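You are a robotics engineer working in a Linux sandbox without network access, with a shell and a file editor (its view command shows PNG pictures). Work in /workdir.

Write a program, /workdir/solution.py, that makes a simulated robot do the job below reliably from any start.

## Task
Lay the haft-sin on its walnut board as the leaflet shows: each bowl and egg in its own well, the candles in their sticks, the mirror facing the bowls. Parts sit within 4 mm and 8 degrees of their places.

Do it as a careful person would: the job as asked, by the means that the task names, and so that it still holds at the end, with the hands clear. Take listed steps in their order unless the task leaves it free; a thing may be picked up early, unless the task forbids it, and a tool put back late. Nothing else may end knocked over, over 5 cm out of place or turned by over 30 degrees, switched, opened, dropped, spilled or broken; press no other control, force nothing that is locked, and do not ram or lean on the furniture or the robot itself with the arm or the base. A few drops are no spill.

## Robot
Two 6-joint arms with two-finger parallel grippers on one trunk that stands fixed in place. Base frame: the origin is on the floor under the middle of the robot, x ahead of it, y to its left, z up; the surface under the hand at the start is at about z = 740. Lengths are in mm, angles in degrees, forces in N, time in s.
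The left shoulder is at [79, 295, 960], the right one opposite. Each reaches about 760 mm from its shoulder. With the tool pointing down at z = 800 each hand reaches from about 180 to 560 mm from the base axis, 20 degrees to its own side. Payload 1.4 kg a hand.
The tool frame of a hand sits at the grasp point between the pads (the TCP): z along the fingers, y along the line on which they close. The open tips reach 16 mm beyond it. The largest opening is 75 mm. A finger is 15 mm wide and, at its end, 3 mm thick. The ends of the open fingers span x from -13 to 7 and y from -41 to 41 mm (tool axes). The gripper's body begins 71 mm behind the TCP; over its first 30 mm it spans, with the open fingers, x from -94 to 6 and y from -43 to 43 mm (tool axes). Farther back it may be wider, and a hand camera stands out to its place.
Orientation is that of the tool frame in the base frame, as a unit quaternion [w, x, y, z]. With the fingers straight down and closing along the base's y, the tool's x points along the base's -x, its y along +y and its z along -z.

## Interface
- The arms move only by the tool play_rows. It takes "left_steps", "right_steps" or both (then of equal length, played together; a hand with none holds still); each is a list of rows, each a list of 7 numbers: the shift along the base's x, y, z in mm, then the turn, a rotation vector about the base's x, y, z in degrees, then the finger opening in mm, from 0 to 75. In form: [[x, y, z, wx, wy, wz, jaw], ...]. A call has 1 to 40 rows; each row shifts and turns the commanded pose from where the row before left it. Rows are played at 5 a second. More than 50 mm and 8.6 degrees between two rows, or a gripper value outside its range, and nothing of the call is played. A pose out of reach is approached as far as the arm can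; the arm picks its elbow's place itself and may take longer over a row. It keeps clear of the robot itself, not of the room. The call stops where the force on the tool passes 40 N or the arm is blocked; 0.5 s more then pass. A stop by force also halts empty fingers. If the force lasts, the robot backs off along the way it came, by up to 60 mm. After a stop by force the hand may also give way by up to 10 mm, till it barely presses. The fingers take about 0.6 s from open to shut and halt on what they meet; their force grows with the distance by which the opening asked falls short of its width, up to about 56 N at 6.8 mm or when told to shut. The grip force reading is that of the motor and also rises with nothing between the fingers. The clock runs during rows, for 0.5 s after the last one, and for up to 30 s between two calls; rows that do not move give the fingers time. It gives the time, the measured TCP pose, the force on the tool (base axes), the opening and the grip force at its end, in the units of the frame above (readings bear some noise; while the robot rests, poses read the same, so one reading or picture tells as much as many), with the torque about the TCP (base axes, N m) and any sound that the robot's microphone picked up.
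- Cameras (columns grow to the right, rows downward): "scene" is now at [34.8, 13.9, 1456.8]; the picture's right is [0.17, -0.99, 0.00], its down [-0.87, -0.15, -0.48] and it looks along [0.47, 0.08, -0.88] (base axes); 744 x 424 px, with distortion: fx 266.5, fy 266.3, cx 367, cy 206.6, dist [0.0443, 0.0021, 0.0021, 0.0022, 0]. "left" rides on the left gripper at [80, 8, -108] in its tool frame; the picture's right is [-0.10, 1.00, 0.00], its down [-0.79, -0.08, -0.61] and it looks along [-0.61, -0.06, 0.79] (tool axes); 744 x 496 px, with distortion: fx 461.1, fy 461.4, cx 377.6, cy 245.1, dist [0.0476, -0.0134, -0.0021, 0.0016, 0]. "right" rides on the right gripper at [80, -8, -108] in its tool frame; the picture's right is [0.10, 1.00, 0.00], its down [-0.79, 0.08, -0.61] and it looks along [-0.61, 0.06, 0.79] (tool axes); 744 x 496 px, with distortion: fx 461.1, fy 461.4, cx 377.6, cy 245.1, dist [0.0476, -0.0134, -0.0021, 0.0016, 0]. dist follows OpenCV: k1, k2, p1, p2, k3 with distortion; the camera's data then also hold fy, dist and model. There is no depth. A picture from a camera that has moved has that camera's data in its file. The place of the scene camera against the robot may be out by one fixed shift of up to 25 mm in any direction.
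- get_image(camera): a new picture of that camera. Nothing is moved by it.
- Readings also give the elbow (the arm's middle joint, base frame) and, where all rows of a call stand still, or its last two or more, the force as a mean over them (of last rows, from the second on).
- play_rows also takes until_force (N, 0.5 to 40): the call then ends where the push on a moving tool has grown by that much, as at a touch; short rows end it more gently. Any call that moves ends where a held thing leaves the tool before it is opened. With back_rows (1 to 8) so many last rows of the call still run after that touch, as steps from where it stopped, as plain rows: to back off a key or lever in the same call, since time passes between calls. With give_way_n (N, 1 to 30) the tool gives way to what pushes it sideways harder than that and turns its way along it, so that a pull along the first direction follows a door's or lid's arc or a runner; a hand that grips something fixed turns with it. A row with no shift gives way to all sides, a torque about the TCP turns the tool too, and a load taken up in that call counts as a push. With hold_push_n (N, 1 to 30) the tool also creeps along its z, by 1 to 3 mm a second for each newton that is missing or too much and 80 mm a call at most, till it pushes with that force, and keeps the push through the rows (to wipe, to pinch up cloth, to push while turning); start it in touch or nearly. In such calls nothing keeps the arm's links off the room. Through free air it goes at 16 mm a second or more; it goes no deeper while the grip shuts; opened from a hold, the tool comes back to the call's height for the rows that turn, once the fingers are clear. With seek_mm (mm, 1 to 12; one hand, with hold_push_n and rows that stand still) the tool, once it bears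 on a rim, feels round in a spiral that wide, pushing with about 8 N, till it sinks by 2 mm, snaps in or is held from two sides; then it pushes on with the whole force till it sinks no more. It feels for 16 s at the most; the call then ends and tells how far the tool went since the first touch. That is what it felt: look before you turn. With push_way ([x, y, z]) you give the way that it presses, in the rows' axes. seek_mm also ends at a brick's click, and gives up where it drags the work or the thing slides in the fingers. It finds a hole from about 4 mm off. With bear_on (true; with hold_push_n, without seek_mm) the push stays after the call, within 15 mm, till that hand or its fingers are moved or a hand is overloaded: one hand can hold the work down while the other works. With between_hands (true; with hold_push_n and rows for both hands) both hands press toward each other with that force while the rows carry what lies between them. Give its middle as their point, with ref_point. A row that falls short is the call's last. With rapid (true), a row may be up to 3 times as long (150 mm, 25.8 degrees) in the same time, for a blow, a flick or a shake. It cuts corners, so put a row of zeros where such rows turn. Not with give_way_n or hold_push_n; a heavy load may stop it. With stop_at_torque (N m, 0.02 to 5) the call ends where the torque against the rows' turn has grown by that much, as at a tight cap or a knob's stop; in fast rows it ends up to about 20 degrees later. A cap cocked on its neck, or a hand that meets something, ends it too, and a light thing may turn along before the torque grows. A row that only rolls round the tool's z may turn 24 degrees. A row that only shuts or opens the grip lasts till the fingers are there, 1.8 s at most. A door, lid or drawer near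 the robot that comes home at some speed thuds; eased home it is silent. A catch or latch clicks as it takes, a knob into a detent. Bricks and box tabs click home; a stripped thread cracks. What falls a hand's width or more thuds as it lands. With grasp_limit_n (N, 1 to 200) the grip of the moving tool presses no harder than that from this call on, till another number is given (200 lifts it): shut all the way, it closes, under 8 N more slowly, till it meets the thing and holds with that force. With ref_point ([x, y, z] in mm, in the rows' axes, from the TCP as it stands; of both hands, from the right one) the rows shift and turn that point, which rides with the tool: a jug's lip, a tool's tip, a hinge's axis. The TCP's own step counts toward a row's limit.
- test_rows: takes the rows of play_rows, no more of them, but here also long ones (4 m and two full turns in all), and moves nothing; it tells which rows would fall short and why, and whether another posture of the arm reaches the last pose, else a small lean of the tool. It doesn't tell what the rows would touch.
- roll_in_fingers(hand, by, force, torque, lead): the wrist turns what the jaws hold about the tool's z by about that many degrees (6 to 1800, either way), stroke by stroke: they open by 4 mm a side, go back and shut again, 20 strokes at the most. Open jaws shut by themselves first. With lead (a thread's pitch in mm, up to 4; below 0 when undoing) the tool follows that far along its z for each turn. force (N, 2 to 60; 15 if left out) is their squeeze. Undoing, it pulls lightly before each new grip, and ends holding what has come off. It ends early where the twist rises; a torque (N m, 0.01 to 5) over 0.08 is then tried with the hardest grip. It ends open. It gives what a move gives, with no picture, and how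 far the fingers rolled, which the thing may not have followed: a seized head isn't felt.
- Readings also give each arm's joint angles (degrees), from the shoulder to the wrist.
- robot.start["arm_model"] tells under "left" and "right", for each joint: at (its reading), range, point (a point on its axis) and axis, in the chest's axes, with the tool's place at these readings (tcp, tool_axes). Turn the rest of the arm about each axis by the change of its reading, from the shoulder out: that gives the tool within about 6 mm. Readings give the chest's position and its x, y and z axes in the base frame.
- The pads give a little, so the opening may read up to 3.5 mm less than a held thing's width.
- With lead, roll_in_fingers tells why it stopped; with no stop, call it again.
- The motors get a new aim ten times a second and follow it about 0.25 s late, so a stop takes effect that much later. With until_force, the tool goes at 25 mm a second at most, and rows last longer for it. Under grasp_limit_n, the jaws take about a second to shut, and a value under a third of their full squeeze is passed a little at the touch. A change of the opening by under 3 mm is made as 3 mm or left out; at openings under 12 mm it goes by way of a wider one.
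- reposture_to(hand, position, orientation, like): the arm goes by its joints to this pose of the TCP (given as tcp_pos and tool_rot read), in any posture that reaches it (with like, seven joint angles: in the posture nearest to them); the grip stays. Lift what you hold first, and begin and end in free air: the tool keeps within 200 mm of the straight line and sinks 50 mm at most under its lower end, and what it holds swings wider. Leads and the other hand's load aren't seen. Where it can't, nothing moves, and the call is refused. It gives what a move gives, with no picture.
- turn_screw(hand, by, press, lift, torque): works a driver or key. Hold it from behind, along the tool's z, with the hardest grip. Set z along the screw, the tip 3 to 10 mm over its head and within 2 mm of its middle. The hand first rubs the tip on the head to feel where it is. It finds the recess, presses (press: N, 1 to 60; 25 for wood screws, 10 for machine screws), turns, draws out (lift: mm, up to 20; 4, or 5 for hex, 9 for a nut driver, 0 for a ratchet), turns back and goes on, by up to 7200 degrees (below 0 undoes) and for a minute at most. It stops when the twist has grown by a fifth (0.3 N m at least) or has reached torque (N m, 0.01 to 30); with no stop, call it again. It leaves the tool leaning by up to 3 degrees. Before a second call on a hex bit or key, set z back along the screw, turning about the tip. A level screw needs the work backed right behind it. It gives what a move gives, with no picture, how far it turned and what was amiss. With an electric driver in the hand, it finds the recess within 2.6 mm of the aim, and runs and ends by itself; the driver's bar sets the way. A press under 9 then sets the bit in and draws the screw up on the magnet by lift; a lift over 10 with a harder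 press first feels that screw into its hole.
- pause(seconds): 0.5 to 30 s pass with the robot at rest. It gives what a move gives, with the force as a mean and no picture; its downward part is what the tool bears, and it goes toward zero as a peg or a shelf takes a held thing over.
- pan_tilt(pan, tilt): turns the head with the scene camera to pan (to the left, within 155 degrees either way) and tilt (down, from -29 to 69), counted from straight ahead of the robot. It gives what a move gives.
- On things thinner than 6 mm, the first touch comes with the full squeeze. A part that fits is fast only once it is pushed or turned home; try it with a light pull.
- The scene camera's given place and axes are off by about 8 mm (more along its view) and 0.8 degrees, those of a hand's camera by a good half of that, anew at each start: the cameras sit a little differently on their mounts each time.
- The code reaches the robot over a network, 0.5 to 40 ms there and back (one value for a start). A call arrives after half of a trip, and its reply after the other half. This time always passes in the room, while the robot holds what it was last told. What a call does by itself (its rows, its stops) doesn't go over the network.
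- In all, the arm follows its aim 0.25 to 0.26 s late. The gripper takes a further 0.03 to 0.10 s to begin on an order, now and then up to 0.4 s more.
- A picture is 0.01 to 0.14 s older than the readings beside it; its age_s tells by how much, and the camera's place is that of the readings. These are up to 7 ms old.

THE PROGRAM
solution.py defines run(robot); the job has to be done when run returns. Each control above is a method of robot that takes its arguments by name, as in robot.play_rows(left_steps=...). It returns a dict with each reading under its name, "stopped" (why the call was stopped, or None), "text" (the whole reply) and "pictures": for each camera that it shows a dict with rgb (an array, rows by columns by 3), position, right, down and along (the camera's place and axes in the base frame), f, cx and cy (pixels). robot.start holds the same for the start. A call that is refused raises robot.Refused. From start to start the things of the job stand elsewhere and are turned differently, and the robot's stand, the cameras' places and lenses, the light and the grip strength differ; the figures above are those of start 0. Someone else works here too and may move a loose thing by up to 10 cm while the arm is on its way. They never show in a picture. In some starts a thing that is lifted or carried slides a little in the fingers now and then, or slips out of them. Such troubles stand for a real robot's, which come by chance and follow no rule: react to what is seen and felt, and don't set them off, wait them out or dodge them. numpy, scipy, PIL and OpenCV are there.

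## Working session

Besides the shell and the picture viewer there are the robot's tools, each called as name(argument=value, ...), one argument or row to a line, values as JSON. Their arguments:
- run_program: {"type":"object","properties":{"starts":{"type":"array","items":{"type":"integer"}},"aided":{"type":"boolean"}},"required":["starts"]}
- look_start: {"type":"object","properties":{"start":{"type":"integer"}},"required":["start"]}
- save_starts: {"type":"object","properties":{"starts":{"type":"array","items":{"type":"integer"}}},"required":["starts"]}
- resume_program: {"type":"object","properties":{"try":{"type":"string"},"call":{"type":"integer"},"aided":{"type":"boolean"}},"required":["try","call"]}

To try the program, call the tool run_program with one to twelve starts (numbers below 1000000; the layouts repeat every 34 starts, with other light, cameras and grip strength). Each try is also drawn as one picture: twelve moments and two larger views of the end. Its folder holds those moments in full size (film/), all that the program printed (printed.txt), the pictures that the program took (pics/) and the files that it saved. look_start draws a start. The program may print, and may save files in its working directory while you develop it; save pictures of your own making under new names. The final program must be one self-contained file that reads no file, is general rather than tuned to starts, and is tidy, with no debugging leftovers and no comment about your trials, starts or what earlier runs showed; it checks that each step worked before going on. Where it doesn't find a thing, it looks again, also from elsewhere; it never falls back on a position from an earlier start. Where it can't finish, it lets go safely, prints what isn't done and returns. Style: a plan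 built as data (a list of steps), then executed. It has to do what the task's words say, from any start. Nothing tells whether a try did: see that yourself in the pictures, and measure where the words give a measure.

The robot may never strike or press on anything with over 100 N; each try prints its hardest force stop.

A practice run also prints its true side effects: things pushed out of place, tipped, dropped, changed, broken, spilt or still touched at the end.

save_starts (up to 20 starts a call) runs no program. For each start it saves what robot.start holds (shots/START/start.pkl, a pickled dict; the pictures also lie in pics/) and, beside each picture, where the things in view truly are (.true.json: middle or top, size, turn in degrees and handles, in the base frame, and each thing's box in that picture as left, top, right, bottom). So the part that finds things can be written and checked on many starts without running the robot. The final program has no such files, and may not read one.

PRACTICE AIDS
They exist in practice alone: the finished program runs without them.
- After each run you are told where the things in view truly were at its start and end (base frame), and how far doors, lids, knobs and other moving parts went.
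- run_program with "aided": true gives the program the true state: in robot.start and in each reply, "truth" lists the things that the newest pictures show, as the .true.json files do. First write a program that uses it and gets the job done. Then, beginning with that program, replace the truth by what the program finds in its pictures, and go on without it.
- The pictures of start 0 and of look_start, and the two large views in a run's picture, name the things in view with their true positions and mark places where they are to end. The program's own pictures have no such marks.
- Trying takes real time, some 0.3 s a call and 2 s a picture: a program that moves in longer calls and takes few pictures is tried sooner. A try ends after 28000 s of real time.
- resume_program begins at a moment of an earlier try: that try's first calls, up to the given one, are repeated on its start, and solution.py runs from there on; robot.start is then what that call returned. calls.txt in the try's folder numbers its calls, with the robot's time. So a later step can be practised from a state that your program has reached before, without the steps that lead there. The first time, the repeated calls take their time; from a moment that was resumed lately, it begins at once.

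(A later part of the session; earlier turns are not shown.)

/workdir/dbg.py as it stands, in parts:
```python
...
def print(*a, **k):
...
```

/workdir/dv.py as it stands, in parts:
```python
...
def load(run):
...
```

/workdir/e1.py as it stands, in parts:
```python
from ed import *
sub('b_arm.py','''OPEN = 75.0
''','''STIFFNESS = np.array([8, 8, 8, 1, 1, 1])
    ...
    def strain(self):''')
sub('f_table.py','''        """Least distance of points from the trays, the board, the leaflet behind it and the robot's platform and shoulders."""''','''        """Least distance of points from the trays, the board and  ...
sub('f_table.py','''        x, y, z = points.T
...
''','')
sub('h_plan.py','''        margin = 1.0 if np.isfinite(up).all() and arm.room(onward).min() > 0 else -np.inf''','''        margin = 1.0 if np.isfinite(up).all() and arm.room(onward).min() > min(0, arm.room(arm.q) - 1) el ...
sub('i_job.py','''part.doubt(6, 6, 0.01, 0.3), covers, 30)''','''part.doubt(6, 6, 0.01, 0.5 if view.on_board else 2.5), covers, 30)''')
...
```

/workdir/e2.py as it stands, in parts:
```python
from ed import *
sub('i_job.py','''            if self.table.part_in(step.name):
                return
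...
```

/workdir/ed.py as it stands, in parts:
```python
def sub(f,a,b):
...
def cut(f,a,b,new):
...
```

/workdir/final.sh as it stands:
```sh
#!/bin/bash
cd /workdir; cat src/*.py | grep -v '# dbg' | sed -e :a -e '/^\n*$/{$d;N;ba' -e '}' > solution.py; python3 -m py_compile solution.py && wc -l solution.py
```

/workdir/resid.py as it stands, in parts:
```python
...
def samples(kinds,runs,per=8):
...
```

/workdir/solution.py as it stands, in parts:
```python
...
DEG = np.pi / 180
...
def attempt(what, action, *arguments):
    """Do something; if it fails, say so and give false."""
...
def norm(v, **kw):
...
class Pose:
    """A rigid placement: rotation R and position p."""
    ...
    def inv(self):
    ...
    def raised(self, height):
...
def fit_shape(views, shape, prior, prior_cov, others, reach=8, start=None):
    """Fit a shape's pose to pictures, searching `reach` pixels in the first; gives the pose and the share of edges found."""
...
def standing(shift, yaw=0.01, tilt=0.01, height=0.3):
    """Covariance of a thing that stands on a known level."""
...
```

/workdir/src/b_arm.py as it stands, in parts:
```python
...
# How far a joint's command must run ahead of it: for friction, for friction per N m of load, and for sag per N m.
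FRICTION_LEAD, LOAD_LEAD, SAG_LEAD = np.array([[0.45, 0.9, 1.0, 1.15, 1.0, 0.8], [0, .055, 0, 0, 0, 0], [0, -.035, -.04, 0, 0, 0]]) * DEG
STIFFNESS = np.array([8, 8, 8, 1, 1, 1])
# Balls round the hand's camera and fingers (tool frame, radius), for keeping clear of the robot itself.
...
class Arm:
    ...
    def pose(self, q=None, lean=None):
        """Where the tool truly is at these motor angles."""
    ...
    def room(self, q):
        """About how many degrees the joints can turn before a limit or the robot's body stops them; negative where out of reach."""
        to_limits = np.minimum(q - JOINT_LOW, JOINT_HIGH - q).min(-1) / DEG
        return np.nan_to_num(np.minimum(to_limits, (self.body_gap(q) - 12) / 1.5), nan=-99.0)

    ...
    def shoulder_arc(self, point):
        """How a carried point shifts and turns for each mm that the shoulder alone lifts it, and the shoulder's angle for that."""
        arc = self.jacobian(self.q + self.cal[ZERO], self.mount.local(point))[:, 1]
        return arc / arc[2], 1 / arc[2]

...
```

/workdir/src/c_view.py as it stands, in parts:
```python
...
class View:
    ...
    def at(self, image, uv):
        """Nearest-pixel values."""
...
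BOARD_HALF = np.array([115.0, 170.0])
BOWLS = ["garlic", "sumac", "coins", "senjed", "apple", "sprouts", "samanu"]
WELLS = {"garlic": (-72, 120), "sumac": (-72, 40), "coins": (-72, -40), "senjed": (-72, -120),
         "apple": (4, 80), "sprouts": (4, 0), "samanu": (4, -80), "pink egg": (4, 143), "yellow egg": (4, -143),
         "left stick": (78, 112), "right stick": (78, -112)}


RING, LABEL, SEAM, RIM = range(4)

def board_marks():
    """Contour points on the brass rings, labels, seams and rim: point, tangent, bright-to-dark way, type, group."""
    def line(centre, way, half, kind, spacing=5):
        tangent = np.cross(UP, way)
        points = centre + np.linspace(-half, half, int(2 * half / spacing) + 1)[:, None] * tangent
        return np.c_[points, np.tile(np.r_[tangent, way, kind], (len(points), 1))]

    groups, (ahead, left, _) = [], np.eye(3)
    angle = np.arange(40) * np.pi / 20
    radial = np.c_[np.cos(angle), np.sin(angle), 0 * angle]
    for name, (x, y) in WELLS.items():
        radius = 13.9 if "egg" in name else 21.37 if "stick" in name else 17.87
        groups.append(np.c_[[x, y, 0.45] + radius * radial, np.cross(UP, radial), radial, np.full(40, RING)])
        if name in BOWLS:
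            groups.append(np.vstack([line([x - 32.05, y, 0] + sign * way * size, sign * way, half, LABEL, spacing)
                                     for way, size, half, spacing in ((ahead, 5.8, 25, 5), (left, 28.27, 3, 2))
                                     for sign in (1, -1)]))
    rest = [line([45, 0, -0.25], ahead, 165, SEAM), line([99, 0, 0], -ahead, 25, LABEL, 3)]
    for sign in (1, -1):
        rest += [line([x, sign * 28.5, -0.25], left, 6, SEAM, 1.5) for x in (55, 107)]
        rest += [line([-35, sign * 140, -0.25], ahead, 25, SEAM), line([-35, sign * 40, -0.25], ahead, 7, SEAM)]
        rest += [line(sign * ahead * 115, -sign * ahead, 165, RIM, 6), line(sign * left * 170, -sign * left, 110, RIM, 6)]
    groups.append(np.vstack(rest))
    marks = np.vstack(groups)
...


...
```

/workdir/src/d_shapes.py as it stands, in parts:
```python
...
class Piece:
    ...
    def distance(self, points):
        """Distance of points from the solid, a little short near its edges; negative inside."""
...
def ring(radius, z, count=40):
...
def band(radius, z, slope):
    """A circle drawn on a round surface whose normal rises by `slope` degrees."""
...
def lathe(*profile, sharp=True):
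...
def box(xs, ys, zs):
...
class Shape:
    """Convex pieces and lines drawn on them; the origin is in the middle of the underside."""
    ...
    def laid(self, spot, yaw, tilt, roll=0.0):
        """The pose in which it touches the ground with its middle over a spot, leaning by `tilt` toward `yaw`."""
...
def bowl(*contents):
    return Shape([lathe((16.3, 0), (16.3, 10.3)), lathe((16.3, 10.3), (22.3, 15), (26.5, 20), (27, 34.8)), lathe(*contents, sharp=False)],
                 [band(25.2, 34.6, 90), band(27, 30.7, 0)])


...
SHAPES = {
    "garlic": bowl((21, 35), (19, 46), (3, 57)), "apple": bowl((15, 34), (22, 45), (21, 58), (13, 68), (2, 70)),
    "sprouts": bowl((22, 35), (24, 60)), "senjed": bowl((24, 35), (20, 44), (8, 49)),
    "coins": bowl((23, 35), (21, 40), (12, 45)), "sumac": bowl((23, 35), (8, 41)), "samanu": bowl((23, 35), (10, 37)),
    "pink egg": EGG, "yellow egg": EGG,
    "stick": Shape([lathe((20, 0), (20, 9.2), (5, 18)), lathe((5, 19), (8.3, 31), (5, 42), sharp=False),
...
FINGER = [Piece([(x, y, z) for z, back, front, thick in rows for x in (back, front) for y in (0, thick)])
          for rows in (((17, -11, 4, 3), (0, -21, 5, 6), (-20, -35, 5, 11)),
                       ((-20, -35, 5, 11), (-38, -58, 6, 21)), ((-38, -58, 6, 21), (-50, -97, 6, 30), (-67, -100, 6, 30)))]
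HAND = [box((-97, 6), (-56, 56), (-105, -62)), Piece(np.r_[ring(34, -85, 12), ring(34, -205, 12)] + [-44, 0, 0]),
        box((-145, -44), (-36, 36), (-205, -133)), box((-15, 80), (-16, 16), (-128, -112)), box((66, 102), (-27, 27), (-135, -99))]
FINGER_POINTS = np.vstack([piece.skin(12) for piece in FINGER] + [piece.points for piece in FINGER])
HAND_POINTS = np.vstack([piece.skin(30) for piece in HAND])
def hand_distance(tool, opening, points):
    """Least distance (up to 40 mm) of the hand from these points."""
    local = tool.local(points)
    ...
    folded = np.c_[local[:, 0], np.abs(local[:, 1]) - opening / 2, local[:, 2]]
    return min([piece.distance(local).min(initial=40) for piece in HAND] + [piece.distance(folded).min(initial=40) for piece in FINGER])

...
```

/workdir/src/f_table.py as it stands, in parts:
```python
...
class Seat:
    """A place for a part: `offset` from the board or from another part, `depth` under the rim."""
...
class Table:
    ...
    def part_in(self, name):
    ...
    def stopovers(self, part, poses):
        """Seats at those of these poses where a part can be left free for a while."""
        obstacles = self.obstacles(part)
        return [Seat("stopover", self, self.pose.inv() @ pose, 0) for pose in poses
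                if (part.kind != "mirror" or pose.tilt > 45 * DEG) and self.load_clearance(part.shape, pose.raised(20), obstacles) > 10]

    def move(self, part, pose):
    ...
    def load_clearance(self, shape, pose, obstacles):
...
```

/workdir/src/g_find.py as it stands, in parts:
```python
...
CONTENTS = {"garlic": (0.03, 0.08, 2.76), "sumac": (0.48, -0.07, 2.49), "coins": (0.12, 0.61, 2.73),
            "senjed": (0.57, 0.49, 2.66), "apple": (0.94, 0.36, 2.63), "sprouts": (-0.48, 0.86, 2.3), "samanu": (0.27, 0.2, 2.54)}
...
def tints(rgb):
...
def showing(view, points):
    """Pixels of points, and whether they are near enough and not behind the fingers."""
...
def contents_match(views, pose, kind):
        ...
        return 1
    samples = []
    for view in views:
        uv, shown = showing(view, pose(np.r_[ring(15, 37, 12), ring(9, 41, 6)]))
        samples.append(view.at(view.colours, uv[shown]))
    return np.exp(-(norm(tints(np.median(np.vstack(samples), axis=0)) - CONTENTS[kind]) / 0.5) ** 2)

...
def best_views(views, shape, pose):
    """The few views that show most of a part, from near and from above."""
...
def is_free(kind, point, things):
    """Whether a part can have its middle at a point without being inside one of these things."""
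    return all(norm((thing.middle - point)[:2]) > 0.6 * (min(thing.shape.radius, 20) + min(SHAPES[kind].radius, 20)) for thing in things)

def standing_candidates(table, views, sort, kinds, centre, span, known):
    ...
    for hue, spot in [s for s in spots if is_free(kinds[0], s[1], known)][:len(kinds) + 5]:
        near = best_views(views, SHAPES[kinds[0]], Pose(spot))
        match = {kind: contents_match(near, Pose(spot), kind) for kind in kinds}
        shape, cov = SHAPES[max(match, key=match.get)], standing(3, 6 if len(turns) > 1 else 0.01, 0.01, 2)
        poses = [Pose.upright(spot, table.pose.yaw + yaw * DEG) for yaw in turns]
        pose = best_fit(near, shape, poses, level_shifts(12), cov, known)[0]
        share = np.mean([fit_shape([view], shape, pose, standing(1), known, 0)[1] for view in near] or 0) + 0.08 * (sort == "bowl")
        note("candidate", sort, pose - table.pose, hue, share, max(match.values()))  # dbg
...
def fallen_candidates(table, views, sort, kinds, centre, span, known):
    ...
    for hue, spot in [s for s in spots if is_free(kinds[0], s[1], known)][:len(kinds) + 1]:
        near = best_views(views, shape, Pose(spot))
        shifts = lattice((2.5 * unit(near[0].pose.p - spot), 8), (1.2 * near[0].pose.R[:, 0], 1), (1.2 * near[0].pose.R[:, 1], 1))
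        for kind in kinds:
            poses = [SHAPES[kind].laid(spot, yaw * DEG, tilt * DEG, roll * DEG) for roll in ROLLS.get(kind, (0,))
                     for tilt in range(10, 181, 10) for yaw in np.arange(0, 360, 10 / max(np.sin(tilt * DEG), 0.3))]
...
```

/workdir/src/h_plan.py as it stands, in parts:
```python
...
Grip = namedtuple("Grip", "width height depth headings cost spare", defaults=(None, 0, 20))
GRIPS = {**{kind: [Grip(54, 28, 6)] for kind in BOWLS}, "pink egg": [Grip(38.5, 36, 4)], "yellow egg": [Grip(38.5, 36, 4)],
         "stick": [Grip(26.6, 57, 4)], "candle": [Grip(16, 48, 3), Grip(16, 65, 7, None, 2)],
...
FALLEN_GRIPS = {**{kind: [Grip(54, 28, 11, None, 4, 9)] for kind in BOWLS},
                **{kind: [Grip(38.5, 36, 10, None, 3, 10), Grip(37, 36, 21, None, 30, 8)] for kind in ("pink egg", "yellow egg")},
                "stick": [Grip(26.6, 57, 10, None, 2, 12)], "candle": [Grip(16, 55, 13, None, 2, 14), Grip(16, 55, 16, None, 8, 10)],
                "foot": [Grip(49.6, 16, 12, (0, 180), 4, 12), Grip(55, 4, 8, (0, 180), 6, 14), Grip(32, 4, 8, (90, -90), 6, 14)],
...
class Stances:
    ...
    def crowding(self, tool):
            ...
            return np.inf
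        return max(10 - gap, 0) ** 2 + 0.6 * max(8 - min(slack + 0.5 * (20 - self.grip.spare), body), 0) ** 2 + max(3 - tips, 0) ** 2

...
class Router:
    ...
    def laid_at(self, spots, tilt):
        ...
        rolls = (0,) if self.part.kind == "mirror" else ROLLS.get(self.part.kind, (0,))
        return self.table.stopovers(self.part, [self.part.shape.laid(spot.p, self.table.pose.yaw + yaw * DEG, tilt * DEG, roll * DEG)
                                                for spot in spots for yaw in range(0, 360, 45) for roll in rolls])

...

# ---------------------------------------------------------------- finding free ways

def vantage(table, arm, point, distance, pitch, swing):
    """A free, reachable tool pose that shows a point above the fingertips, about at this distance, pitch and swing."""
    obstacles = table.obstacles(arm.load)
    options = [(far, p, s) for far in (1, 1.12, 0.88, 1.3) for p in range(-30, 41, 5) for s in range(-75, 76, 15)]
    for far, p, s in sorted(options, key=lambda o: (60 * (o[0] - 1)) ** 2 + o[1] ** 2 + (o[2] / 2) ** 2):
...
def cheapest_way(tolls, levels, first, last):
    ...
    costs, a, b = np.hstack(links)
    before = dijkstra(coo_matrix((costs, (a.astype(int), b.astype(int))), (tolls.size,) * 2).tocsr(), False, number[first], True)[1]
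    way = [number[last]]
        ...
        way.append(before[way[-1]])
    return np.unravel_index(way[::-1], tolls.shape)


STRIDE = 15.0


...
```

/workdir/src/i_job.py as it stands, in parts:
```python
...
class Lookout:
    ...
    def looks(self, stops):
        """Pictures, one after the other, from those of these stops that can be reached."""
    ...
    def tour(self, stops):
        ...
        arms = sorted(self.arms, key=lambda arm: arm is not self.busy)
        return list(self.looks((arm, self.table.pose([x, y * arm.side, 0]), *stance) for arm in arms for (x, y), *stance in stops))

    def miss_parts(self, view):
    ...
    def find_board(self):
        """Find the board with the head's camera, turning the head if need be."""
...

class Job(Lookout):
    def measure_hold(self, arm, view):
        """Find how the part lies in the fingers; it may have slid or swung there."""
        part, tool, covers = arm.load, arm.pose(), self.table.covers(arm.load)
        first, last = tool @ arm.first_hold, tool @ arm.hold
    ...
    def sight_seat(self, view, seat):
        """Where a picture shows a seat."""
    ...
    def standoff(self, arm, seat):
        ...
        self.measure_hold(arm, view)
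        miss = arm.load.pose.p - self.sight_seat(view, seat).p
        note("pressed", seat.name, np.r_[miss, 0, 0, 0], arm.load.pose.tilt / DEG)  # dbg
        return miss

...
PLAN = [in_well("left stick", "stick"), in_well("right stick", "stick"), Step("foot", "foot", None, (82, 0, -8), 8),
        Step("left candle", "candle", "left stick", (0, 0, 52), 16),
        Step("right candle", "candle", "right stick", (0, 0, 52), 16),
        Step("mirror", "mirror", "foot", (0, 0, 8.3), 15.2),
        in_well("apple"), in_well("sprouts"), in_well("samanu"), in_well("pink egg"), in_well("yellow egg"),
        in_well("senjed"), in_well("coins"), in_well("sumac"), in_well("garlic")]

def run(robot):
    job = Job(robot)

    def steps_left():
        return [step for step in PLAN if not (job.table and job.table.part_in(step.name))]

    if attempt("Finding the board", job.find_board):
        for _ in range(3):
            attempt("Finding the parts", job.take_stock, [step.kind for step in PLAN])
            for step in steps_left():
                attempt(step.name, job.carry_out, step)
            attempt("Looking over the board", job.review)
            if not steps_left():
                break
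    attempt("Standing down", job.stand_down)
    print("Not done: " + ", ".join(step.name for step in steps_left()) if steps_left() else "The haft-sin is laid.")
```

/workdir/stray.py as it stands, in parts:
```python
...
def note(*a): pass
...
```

```bash
cd /workdir; python3 - <<'EOF'
from ed import *
sub('b_arm.py','''FRICTION_LEAD, LOAD_LEAD, SAG_LEAD = np.array([[0.45, 0.9, 1.0, 1.15, 1.0, 0.8], [0, .055, 0, 0, 0, 0], [0, -.035, -.04, 0, 0, 0]]) * DEG
''','''FRICTION_LEAD = np.array([0.45, 0.9, 1.0, 1.15, 1.0, 0.8]) * DEG
LOAD_LEAD = np.array([0, .055, 0, 0, 0, 0]) * DEG
SAG_LEAD = np.array([0, -.035, -.04, 0, 0, 0]) * DEG
''')
sub('b_arm.py','"""About how many degrees the joints can turn before a limit or the robot\'s body stops them; negative where out of reach."""','"""About how many degrees the joints can turn before a limit or the body stops them; negative if out of reach."""')
sub('b_arm.py','"""How a carried point shifts and turns for each mm that the shoulder alone lifts it, and the shoulder\'s angle for that."""','"""How a carried point shifts and turns for each mm that the shoulder alone lifts it, and the angle that takes."""')
sub('d_shapes.py','''    return Shape([lathe((16.3, 0), (16.3, 10.3)), lathe((16.3, 10.3), (22.3, 15), (26.5, 20), (27, 34.8)), lathe(*contents, sharp=False)],
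                 [band(25.2, 34.6, 90), band(27, 30.7, 0)])''','''    foot, cup = lathe((16.3, 0), (16.3, 10.3)), lathe((16.3, 10.3), (22.3, 15), (26.5, 20), (27, 34.8))
    return Shape([foot, cup, lathe(*contents, sharp=False)], [band(25.2, 34.6, 90), band(27, 30.7, 0)])''')
sub('d_shapes.py','''                       ((-20, -35, 5, 11), (-38, -58, 6, 21)), ((-38, -58, 6, 21), (-50, -97, 6, 30), (-67, -100, 6, 30)))]''','''                       ((-20, -35, 5, 11), (-38, -58, 6, 21)),
                       ((-38, -58, 6, 21), (-50, -97, 6, 30), (-67, -100, 6, 30)))]''')
sub('d_shapes.py','''        box((-145, -44), (-36, 36), (-205, -133)), box((-15, 80), (-16, 16), (-128, -112)), box((66, 102), (-27, 27), (-135, -99))]''','''        box((-145, -44), (-36, 36), (-205, -133)), box((-15, 80), (-16, 16), (-128, -112)),
        box((66, 102), (-27, 27), (-135, -99))]''')
sub('d_shapes.py','''    return min([piece.distance(local).min(initial=40) for piece in HAND] + [piece.distance(folded).min(initial=40) for piece in FINGER])''','''    distances = [piece.distance(local) for piece in HAND] + [piece.distance(folded) for piece in FINGER]
    return np.concatenate(distances).min(initial=40)''')
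sub('f_table.py','''        return [Seat("stopover", self, self.pose.inv() @ pose, 0) for pose in poses
                if (part.kind != "mirror" or pose.tilt > 45 * DEG) and self.load_clearance(part.shape, pose.raised(20), obstacles) > 10]''','''        return [Seat("stopover", self, self.pose.inv() @ pose, 0) for pose in poses
                if (part.kind != "mirror" or pose.tilt > 45 * DEG)
                and self.load_clearance(part.shape, pose.raised(20), obstacles) > 10]''')
sub('g_find.py','''    return all(norm((thing.middle - point)[:2]) > 0.6 * (min(thing.shape.radius, 20) + min(SHAPES[kind].radius, 20)) for thing in things)''','''    radius = min(SHAPES[kind].radius, 20)
    return all(norm((thing.middle - point)[:2]) > 0.6 * (radius + min(thing.shape.radius, 20)) for thing in things)''')
sub('g_find.py','''        near = best_views(views, SHAPES[kinds[0]], Pose(spot))
        match =''','''        near = best_views(views, SHAPES[kinds[0]], Pose(spot))
        if not near:
            continue
        match =''')
sub('g_find.py','''        share = np.mean([fit_shape([view], shape, pose, standing(1), known, 0)[1] for view in near] or 0) + 0.08 * (sort == "bowl")''','''        share = np.mean([fit_shape([view], shape, pose, standing(1), known, 0)[1] for view in near]) + 0.08 * (sort == "bowl")''')
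sub('g_find.py','''        near = best_views(views, shape, Pose(spot))
        shifts =''','''        near = best_views(views, shape, Pose(spot))
        if not near:
            continue
        shifts =''')
sub('g_find.py','''    samples = []
    for view in views:
        uv, shown = showing(view, pose(np.r_[ring(15, 37, 12), ring(9, 41, 6)]))
        samples.append(view.at(view.colours, uv[shown]))
    return np.exp(-(norm(tints(np.median(np.vstack(samples), axis=0)) - CONTENTS[kind]) / 0.5) ** 2)''','''    samples = []
    for view in views:
        uv, shown = showing(view, pose(np.r_[ring(15, 37, 12), ring(9, 41, 6)]))
        samples.extend(view.at(view.colours, uv[shown]))
    return np.exp(-(norm(tints(np.median(samples, axis=0)) - CONTENTS[kind]) / 0.5) ** 2) if samples else 0''')
sub('h_plan.py','''                **{kind: [Grip(38.5, 36, 10, None, 3, 10), Grip(37, 36, 21, None, 30, 8)] for kind in ("pink egg", "yellow egg")},
                "stick": [Grip(26.6, 57, 10, None, 2, 12)], "candle": [Grip(16, 55, 13, None, 2, 14), Grip(16, 55, 16, None, 8, 10)],''','''                **{kind: [Grip(38.5, 36, 10, None, 3, 10), Grip(37, 36, 21, None, 30, 8)] for kind in EGGS},
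                "stick": [Grip(26.6, 57, 10, None, 2, 12)],
                "candle": [Grip(16, 55, 13, None, 2, 14), Grip(16, 55, 16, None, 8, 10)],''')
sub('h_plan.py','''GRIPS = {**{kind: [Grip(54, 28, 6)] for kind in BOWLS}, "pink egg": [Grip(38.5, 36, 4)], "yellow egg": [Grip(38.5, 36, 4)],''','''GRIPS = {**{kind: [Grip(54, 28, 6)] for kind in BOWLS}, **{kind: [Grip(38.5, 36, 4)] for kind in EGGS},''')
sub('c_view.py','''"samanu"]
WELLS''','''"samanu"]
EGGS = ["pink egg", "yellow egg"]
WELLS''')
sub('c_view.py','''"right stick": (78, -112)}


RING''','''"right stick": (78, -112)}
RING''')
sub('c_view.py','radius = 13.9 if "egg" in name','radius = 13.9 if name in EGGS')
sub('h_plan.py','''        return max(10 - gap, 0) ** 2 + 0.6 * max(8 - min(slack + 0.5 * (20 - self.grip.spare), body), 0) ** 2 + max(3 - tips, 0) ** 2''','''        slack = min(slack + 0.5 * (20 - self.grip.spare), body)
        return max(10 - gap, 0) ** 2 + 0.6 * max(8 - slack, 0) ** 2 + max(3 - tips, 0) ** 2''')
sub('h_plan.py','''        return self.table.stopovers(self.part, [self.part.shape.laid(spot.p, self.table.pose.yaw + yaw * DEG, tilt * DEG, roll * DEG)
                                                for spot in spots for yaw in range(0, 360, 45) for roll in rolls])''','''        poses = [self.part.shape.laid(spot.p, self.table.pose.yaw + yaw * DEG, tilt * DEG, roll * DEG)
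                 for spot in spots for yaw in range(0, 360, 45) for roll in rolls]
        return self.table.stopovers(self.part, poses)''')
sub('h_plan.py','''    before = dijkstra(coo_matrix((costs, (a.astype(int), b.astype(int))), (tolls.size,) * 2).tocsr(), False, number[first], True)[1]''','''    graph = coo_matrix((costs, (a.astype(int), b.astype(int))), (tolls.size,) * 2).tocsr()
    before = dijkstra(graph, directed=False, indices=number[first], return_predecessors=True)[1]''')
sub('h_plan.py','''    return np.unravel_index(way[::-1], tolls.shape)


STRIDE = 15.0
''','''    return np.unravel_index(way[::-1], tolls.shape)
''')
sub('h_plan.py','''finding free ways

''','''finding free ways

STRIDE = 15.0


''')
sub('i_job.py','''        return list(self.looks((arm, self.table.pose([x, y * arm.side, 0]), *stance) for arm in arms for (x, y), *stance in stops))''','''        return list(self.looks((arm, self.table.pose([x, y * arm.side, 0]), *stance)
                               for arm in arms for (x, y), *stance in stops))''')
sub('i_job.py','''        miss = arm.load.pose.p - self.sight_seat(view, seat).p
        note("pressed", seat.name, np.r_[miss, 0, 0, 0], arm.load.pose.tilt / DEG)  # dbg
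        return miss''','''        note("pressed", seat.name, np.r_[arm.load.pose.p - self.sight_seat(view, seat).p, 0, 0, 0], arm.load.pose.tilt / DEG)  # dbg
        return arm.load.pose.p - self.sight_seat(view, seat).p''')
sub('i_job.py','''class Job(Lookout):
''','''class Job(Lookout):
    """Carries out the steps of the plan, checks each one and mends what went wrong."""

''')
cut('i_job.py','def run(robot):','    print("Not done: "','''def run(robot):
    job = Job(robot)

    def steps_left():
        return [step for step in PLAN if not (job.table and job.table.part_in(step.name))]

    try:
        job.find_board()
        for _ in range(3):
            attempt("Finding the parts", job.take_stock, [step.kind for step in PLAN])
            for step in steps_left():
                attempt(step.name, job.carry_out, step)
            attempt("Looking over the board", job.review)
            if not steps_left():
                break
    except (Trouble, robot.Refused, ValueError) as error:
        print(f"Giving up: {error}")
    attempt("Standing down", job.stand_down)
''')
EOF
./final.sh; awk 'length>130{print FILENAME": "FNR": "length}' solution.py; tail -30 solution.py; export OMP_NUM_THREADS=1; cat plantest.py | head -40; cat dv.py | head -30
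```

```text
2047 solution.py
    return Step(name, kind or name, None, (*WELLS[name], -8), 8)


PLAN = [in_well("left stick", "stick"), in_well("right stick", "stick"), Step("foot", "foot", None, (82, 0, -8), 8),
        Step("left candle", "candle", "left stick", (0, 0, 52), 16),
        Step("right candle", "candle", "right stick", (0, 0, 52), 16),
        Step("mirror", "mirror", "foot", (0, 0, 8.3), 15.2),
        in_well("apple"), in_well("sprouts"), in_well("samanu"), in_well("pink egg"), in_well("yellow egg"),
        in_well("senjed"), in_well("coins"), in_well("sumac"), in_well("garlic")]


def run(robot):
    job = Job(robot)

    def steps_left():
        return [step for step in PLAN if not (job.table and job.table.part_in(step.name))]

    try:
        job.find_board()
        for _ in range(3):
            attempt("Finding the parts", job.take_stock, [step.kind for step in PLAN])
            for step in steps_left():
                attempt(step.name, job.carry_out, step)
            attempt("Looking over the board", job.review)
            if not steps_left():
                break
    except (Trouble, robot.Refused, ValueError) as error:
        print(f"Giving up: {error}")
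    attempt("Standing down", job.stand_down)
    print("Not done: " + ", ".join(step.name for step in steps_left()) if steps_left() else "The haft-sin is laid.")
from dv import *
import time
def world(s):
    class Rb: start=pickle.load(open(f'shots/{s}/start.pkl','rb'))
    T=[]
    for c in('scene','left','right'):
        j=json.load(open(f'shots/{s}/pics/000_{c}.true.json'));j=j if isinstance(j,list) else j['things']
        for t in j:
            if not any(u['name']==t['name'] and u['centre']==t['centre'] for u in T): T.append(t)
    B=[t for t in T if 'board' in t['name']][0];tb=Table(Pose.upright(np.array(B['centre'])+[0,0,11],(B['yaw']+90)*DEG))
    for t in T:
        if t['name'] in KIND: tb.add(Part(KIND[t['name']],tpose(t)))
    return tb,[Arm(Rb,h) for h in('left','right')]
def txt(tb,p,l):
    t=f"{p.kind[:3]}:{l.arm.name[0]}{l.pitch/DEG:.0f}"+"'"*(l.grip.cost>0)+('' if l.seat.depth else f'@{l.seat.offset.p[0]:.0f},{l.seat.offset.p[1]:.0f}')
    for w,pose,h in(('P',p.pose,l.pick_heading),('S',l.seat.pose,l.place_heading)):
        tool=grasp_pose(pose,l.grip,l.pitch,h);e=l.arm.solve(tool.p,tool.R)[2]/DEG
        tools=comings(tool)+goings(tool);op=spare_opening(l.grip)
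        g,u=min([(min(hand_distance(x,op,u.pose(u.shape.skin)) for x in tools),u.kind) for u in tb.things(p)])
        if g<7: t+=f"[{w}{g:.0f}{u[:4]}]"
        if e<52: t+=f"[{w}e{e:.0f}]"
    return t
def carry(tb,p,l):
    a=l.arm;tool=grasp_pose(p.pose,l.grip,l.pitch,l.pick_heading);a.load=p;a.hold=tool.inv()@p.pose;a.width=l.grip.width
    st=tool.raised(14+(16 if tb.holder_of(p) else 0));a.q=a.solve(st.p,st.R);goal=grasp_pose(l.seat.pose,l.grip,l.pitch,l.place_heading).raised(l.seat.depth+15)
    try: path,gaps=plan_path(tb,a,goal,a.width)
    finally: a.load=None
    P=np.array([(a.pose(q)@a.hold)(p.shape.points)[:,2].min() for q in path]);X=np.array([a.pose(q).p for q in path])
    fall=P-tb.grounded(X[:,:2])[:,2];ds=np.r_[0,norm(np.diff(X,axis=0),axis=1)];return fall,ds,X,gaps
if __name__=='__main__':
  F=[];im=[]
  for s in range(int(sys.argv[1]),34,int(sys.argv[2])):
    tb,A=world(s);t0=time.time();o=[];fl=[];pic=np.full((400,1000,3),255,np.uint8);px=lambda x:np.int32(np.c_[500-(x[:,1]-tb.pose.p[1]),200-(x[:,0]-tb.pose.p[0])])
    for u in tb.things(): cv2.polylines(pic,[px(u.pose(ring(u.shape.radius,0)))],True,(0,0,0))
    cv2.polylines(pic,[px(tb.pose([[-115,-170,0],[115,-170,0],[115,170,0],[-115,170,0]]))],True,(0,0,0))
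    for st in PLAN:
        base=tb if st.base is None else tb.part_in(st.base);seat=Seat(st.name,base,Pose(st.offset),st.depth);n=0
        while not tb.part_in(st.name) and n<6:
            try: p,l=plan_move(tb,A,st.kind,seat);fall,ds,X,gaps=carry(tb,p,l)
            except Trouble as e: o.append(str(e).upper() if 'found' not in str(e) else '');break
import sys,glob,pickle,json,os
from mont import mont
exec(''.join(open(f).read() for f in sorted(glob.glob('/workdir/src/*.py'))))
np.set_printoptions(precision=2,suppress=True,linewidth=200)
def load(run):
    d=pickle.load(open(f'runs/{run}/log.pkl','rb'))
    fs=[f for f in sorted(glob.glob(f'runs/{run}/pics/*.png'),key=lambda f:int(f.split('/')[-1].split('_')[0])) if '/000_' not in f]
    assert len(fs)==len(d['log']),(len(fs),len(d['log']))
    for e,f in zip(d['log'],fs): e['file']=f
    return d
def view(e): return View(dict(e['pic'],rgb=cv2.imread(e['file'])[:,:,::-1].copy()),Pose(e["p"],e["R"]),[Pose(*f) for f in e.get("fingers",())])
def rect(v,c,half,z0,z1,s=8,side=None,step=10,up=UP):
    c=np.array(c,float)
    if side is None: side=unit(np.cross(c-v.pose.p,UP))
    a,b=np.meshgrid(np.arange(-half*s,half*s)/s,z1-np.arange((z1-z0)*s)/s)
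    uv=v.project(c+a[...,None]*side+b[...,None]*up).astype(np.float32)
    im=cv2.remap(v.rgb[:,:,::-1],uv,None,cv2.INTER_CUBIC).copy();o=im.copy()
    for x in range(-half//step*step,half,step): cv2.line(o,((x+half)*s,0),((x+half)*s,9999),(0,255,0));cv2.putText(im,str(x),((x+half)*s,12),0,.45,(0,0,255),1)
    for z in range(z0//step*step,z1,step): cv2.line(o,(0,(z1-z)*s),(9999,(z1-z)*s),(0,255,0));cv2.putText(im,str(z),(0,(z1-z)*s),0,.45,(0,0,255),1)
    return cv2.addWeighted(im,.65,o,.35,0)
def truth(d,n,k=0):
    t=[t for t in d['truth'] if n in t['name']][k];return np.array([*t['centre'][:2],744.])
def arms(d,s):
    class Rb: start=pickle.load(open(f'shots/{s}/start.pkl','rb'))
    A={h:Arm(Rb,h) for h in('left','right')}
    for h,a in A.items(): a.cal=d['cal'][h];a.camera_design=Pose(*d['design'][h])
    return A
KIND={'garlic bowl':'garlic','sumac bowl':'sumac','coin bowl':'coins','oleaster bowl':'senjed','apple bowl':'apple','sprout bowl':'sprouts','pudding bowl':'samanu','pink painted egg ornament':'pink egg','yellow painted egg ornament':'yellow egg','brass candlestick':'stick','red candle':'candle','brass mirror foot':'foot','arched mirror':'mirror'}
def tpose(t):
    k=KIND[t['name']];return Pose.upright([*t['centre'][:2],t['foot_top_z'][0]],(t['yaw']+90)*DEG if k in('foot','mirror') else 0)
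```

```bash
cd /workdir; export OMP_NUM_THREADS=1; ls runs/024_start200; ls runs | tail -8; (time python3 plantest.py 0 12) 2>&1 | cut -c1-250 | tail -8; grep -n -i 'dbg\|note(\|record(' solution.py
```

```text
calls.txt
film
film.png
log.pkl
log.txt
pics
printed.txt
solution.py
022_start200
023_start0
024_start120
024_start188
024_start198
024_start200
024_start212
024_start231
0 pin:r25@-72,80 foo:r40 mir:r45 | 32 37 37 32 75 75 32 32 76 77 16 32 36 32 32 32 8s
12 mir:r40 pin:r15@-72,0 pin:l35 | 32 37 32 75 75 32 32 54 32 32 15 32 35 33 33 32 8s
24 foo:r30'@-72,0 foo:l30 can:l60'[Pe45] yel:r15@19,-248 pin:r15@1,-403 mir:r65' pin:r15@-72,-80 pin:l15 | 32 37 32 15 75 75 15 15 32 34 54 32 32 15 32 61 58 59 32 8s
[ 22.44 336.13   0.07]

real	0m25.905s
user	0m24.774s
sys	0m0.426s
```

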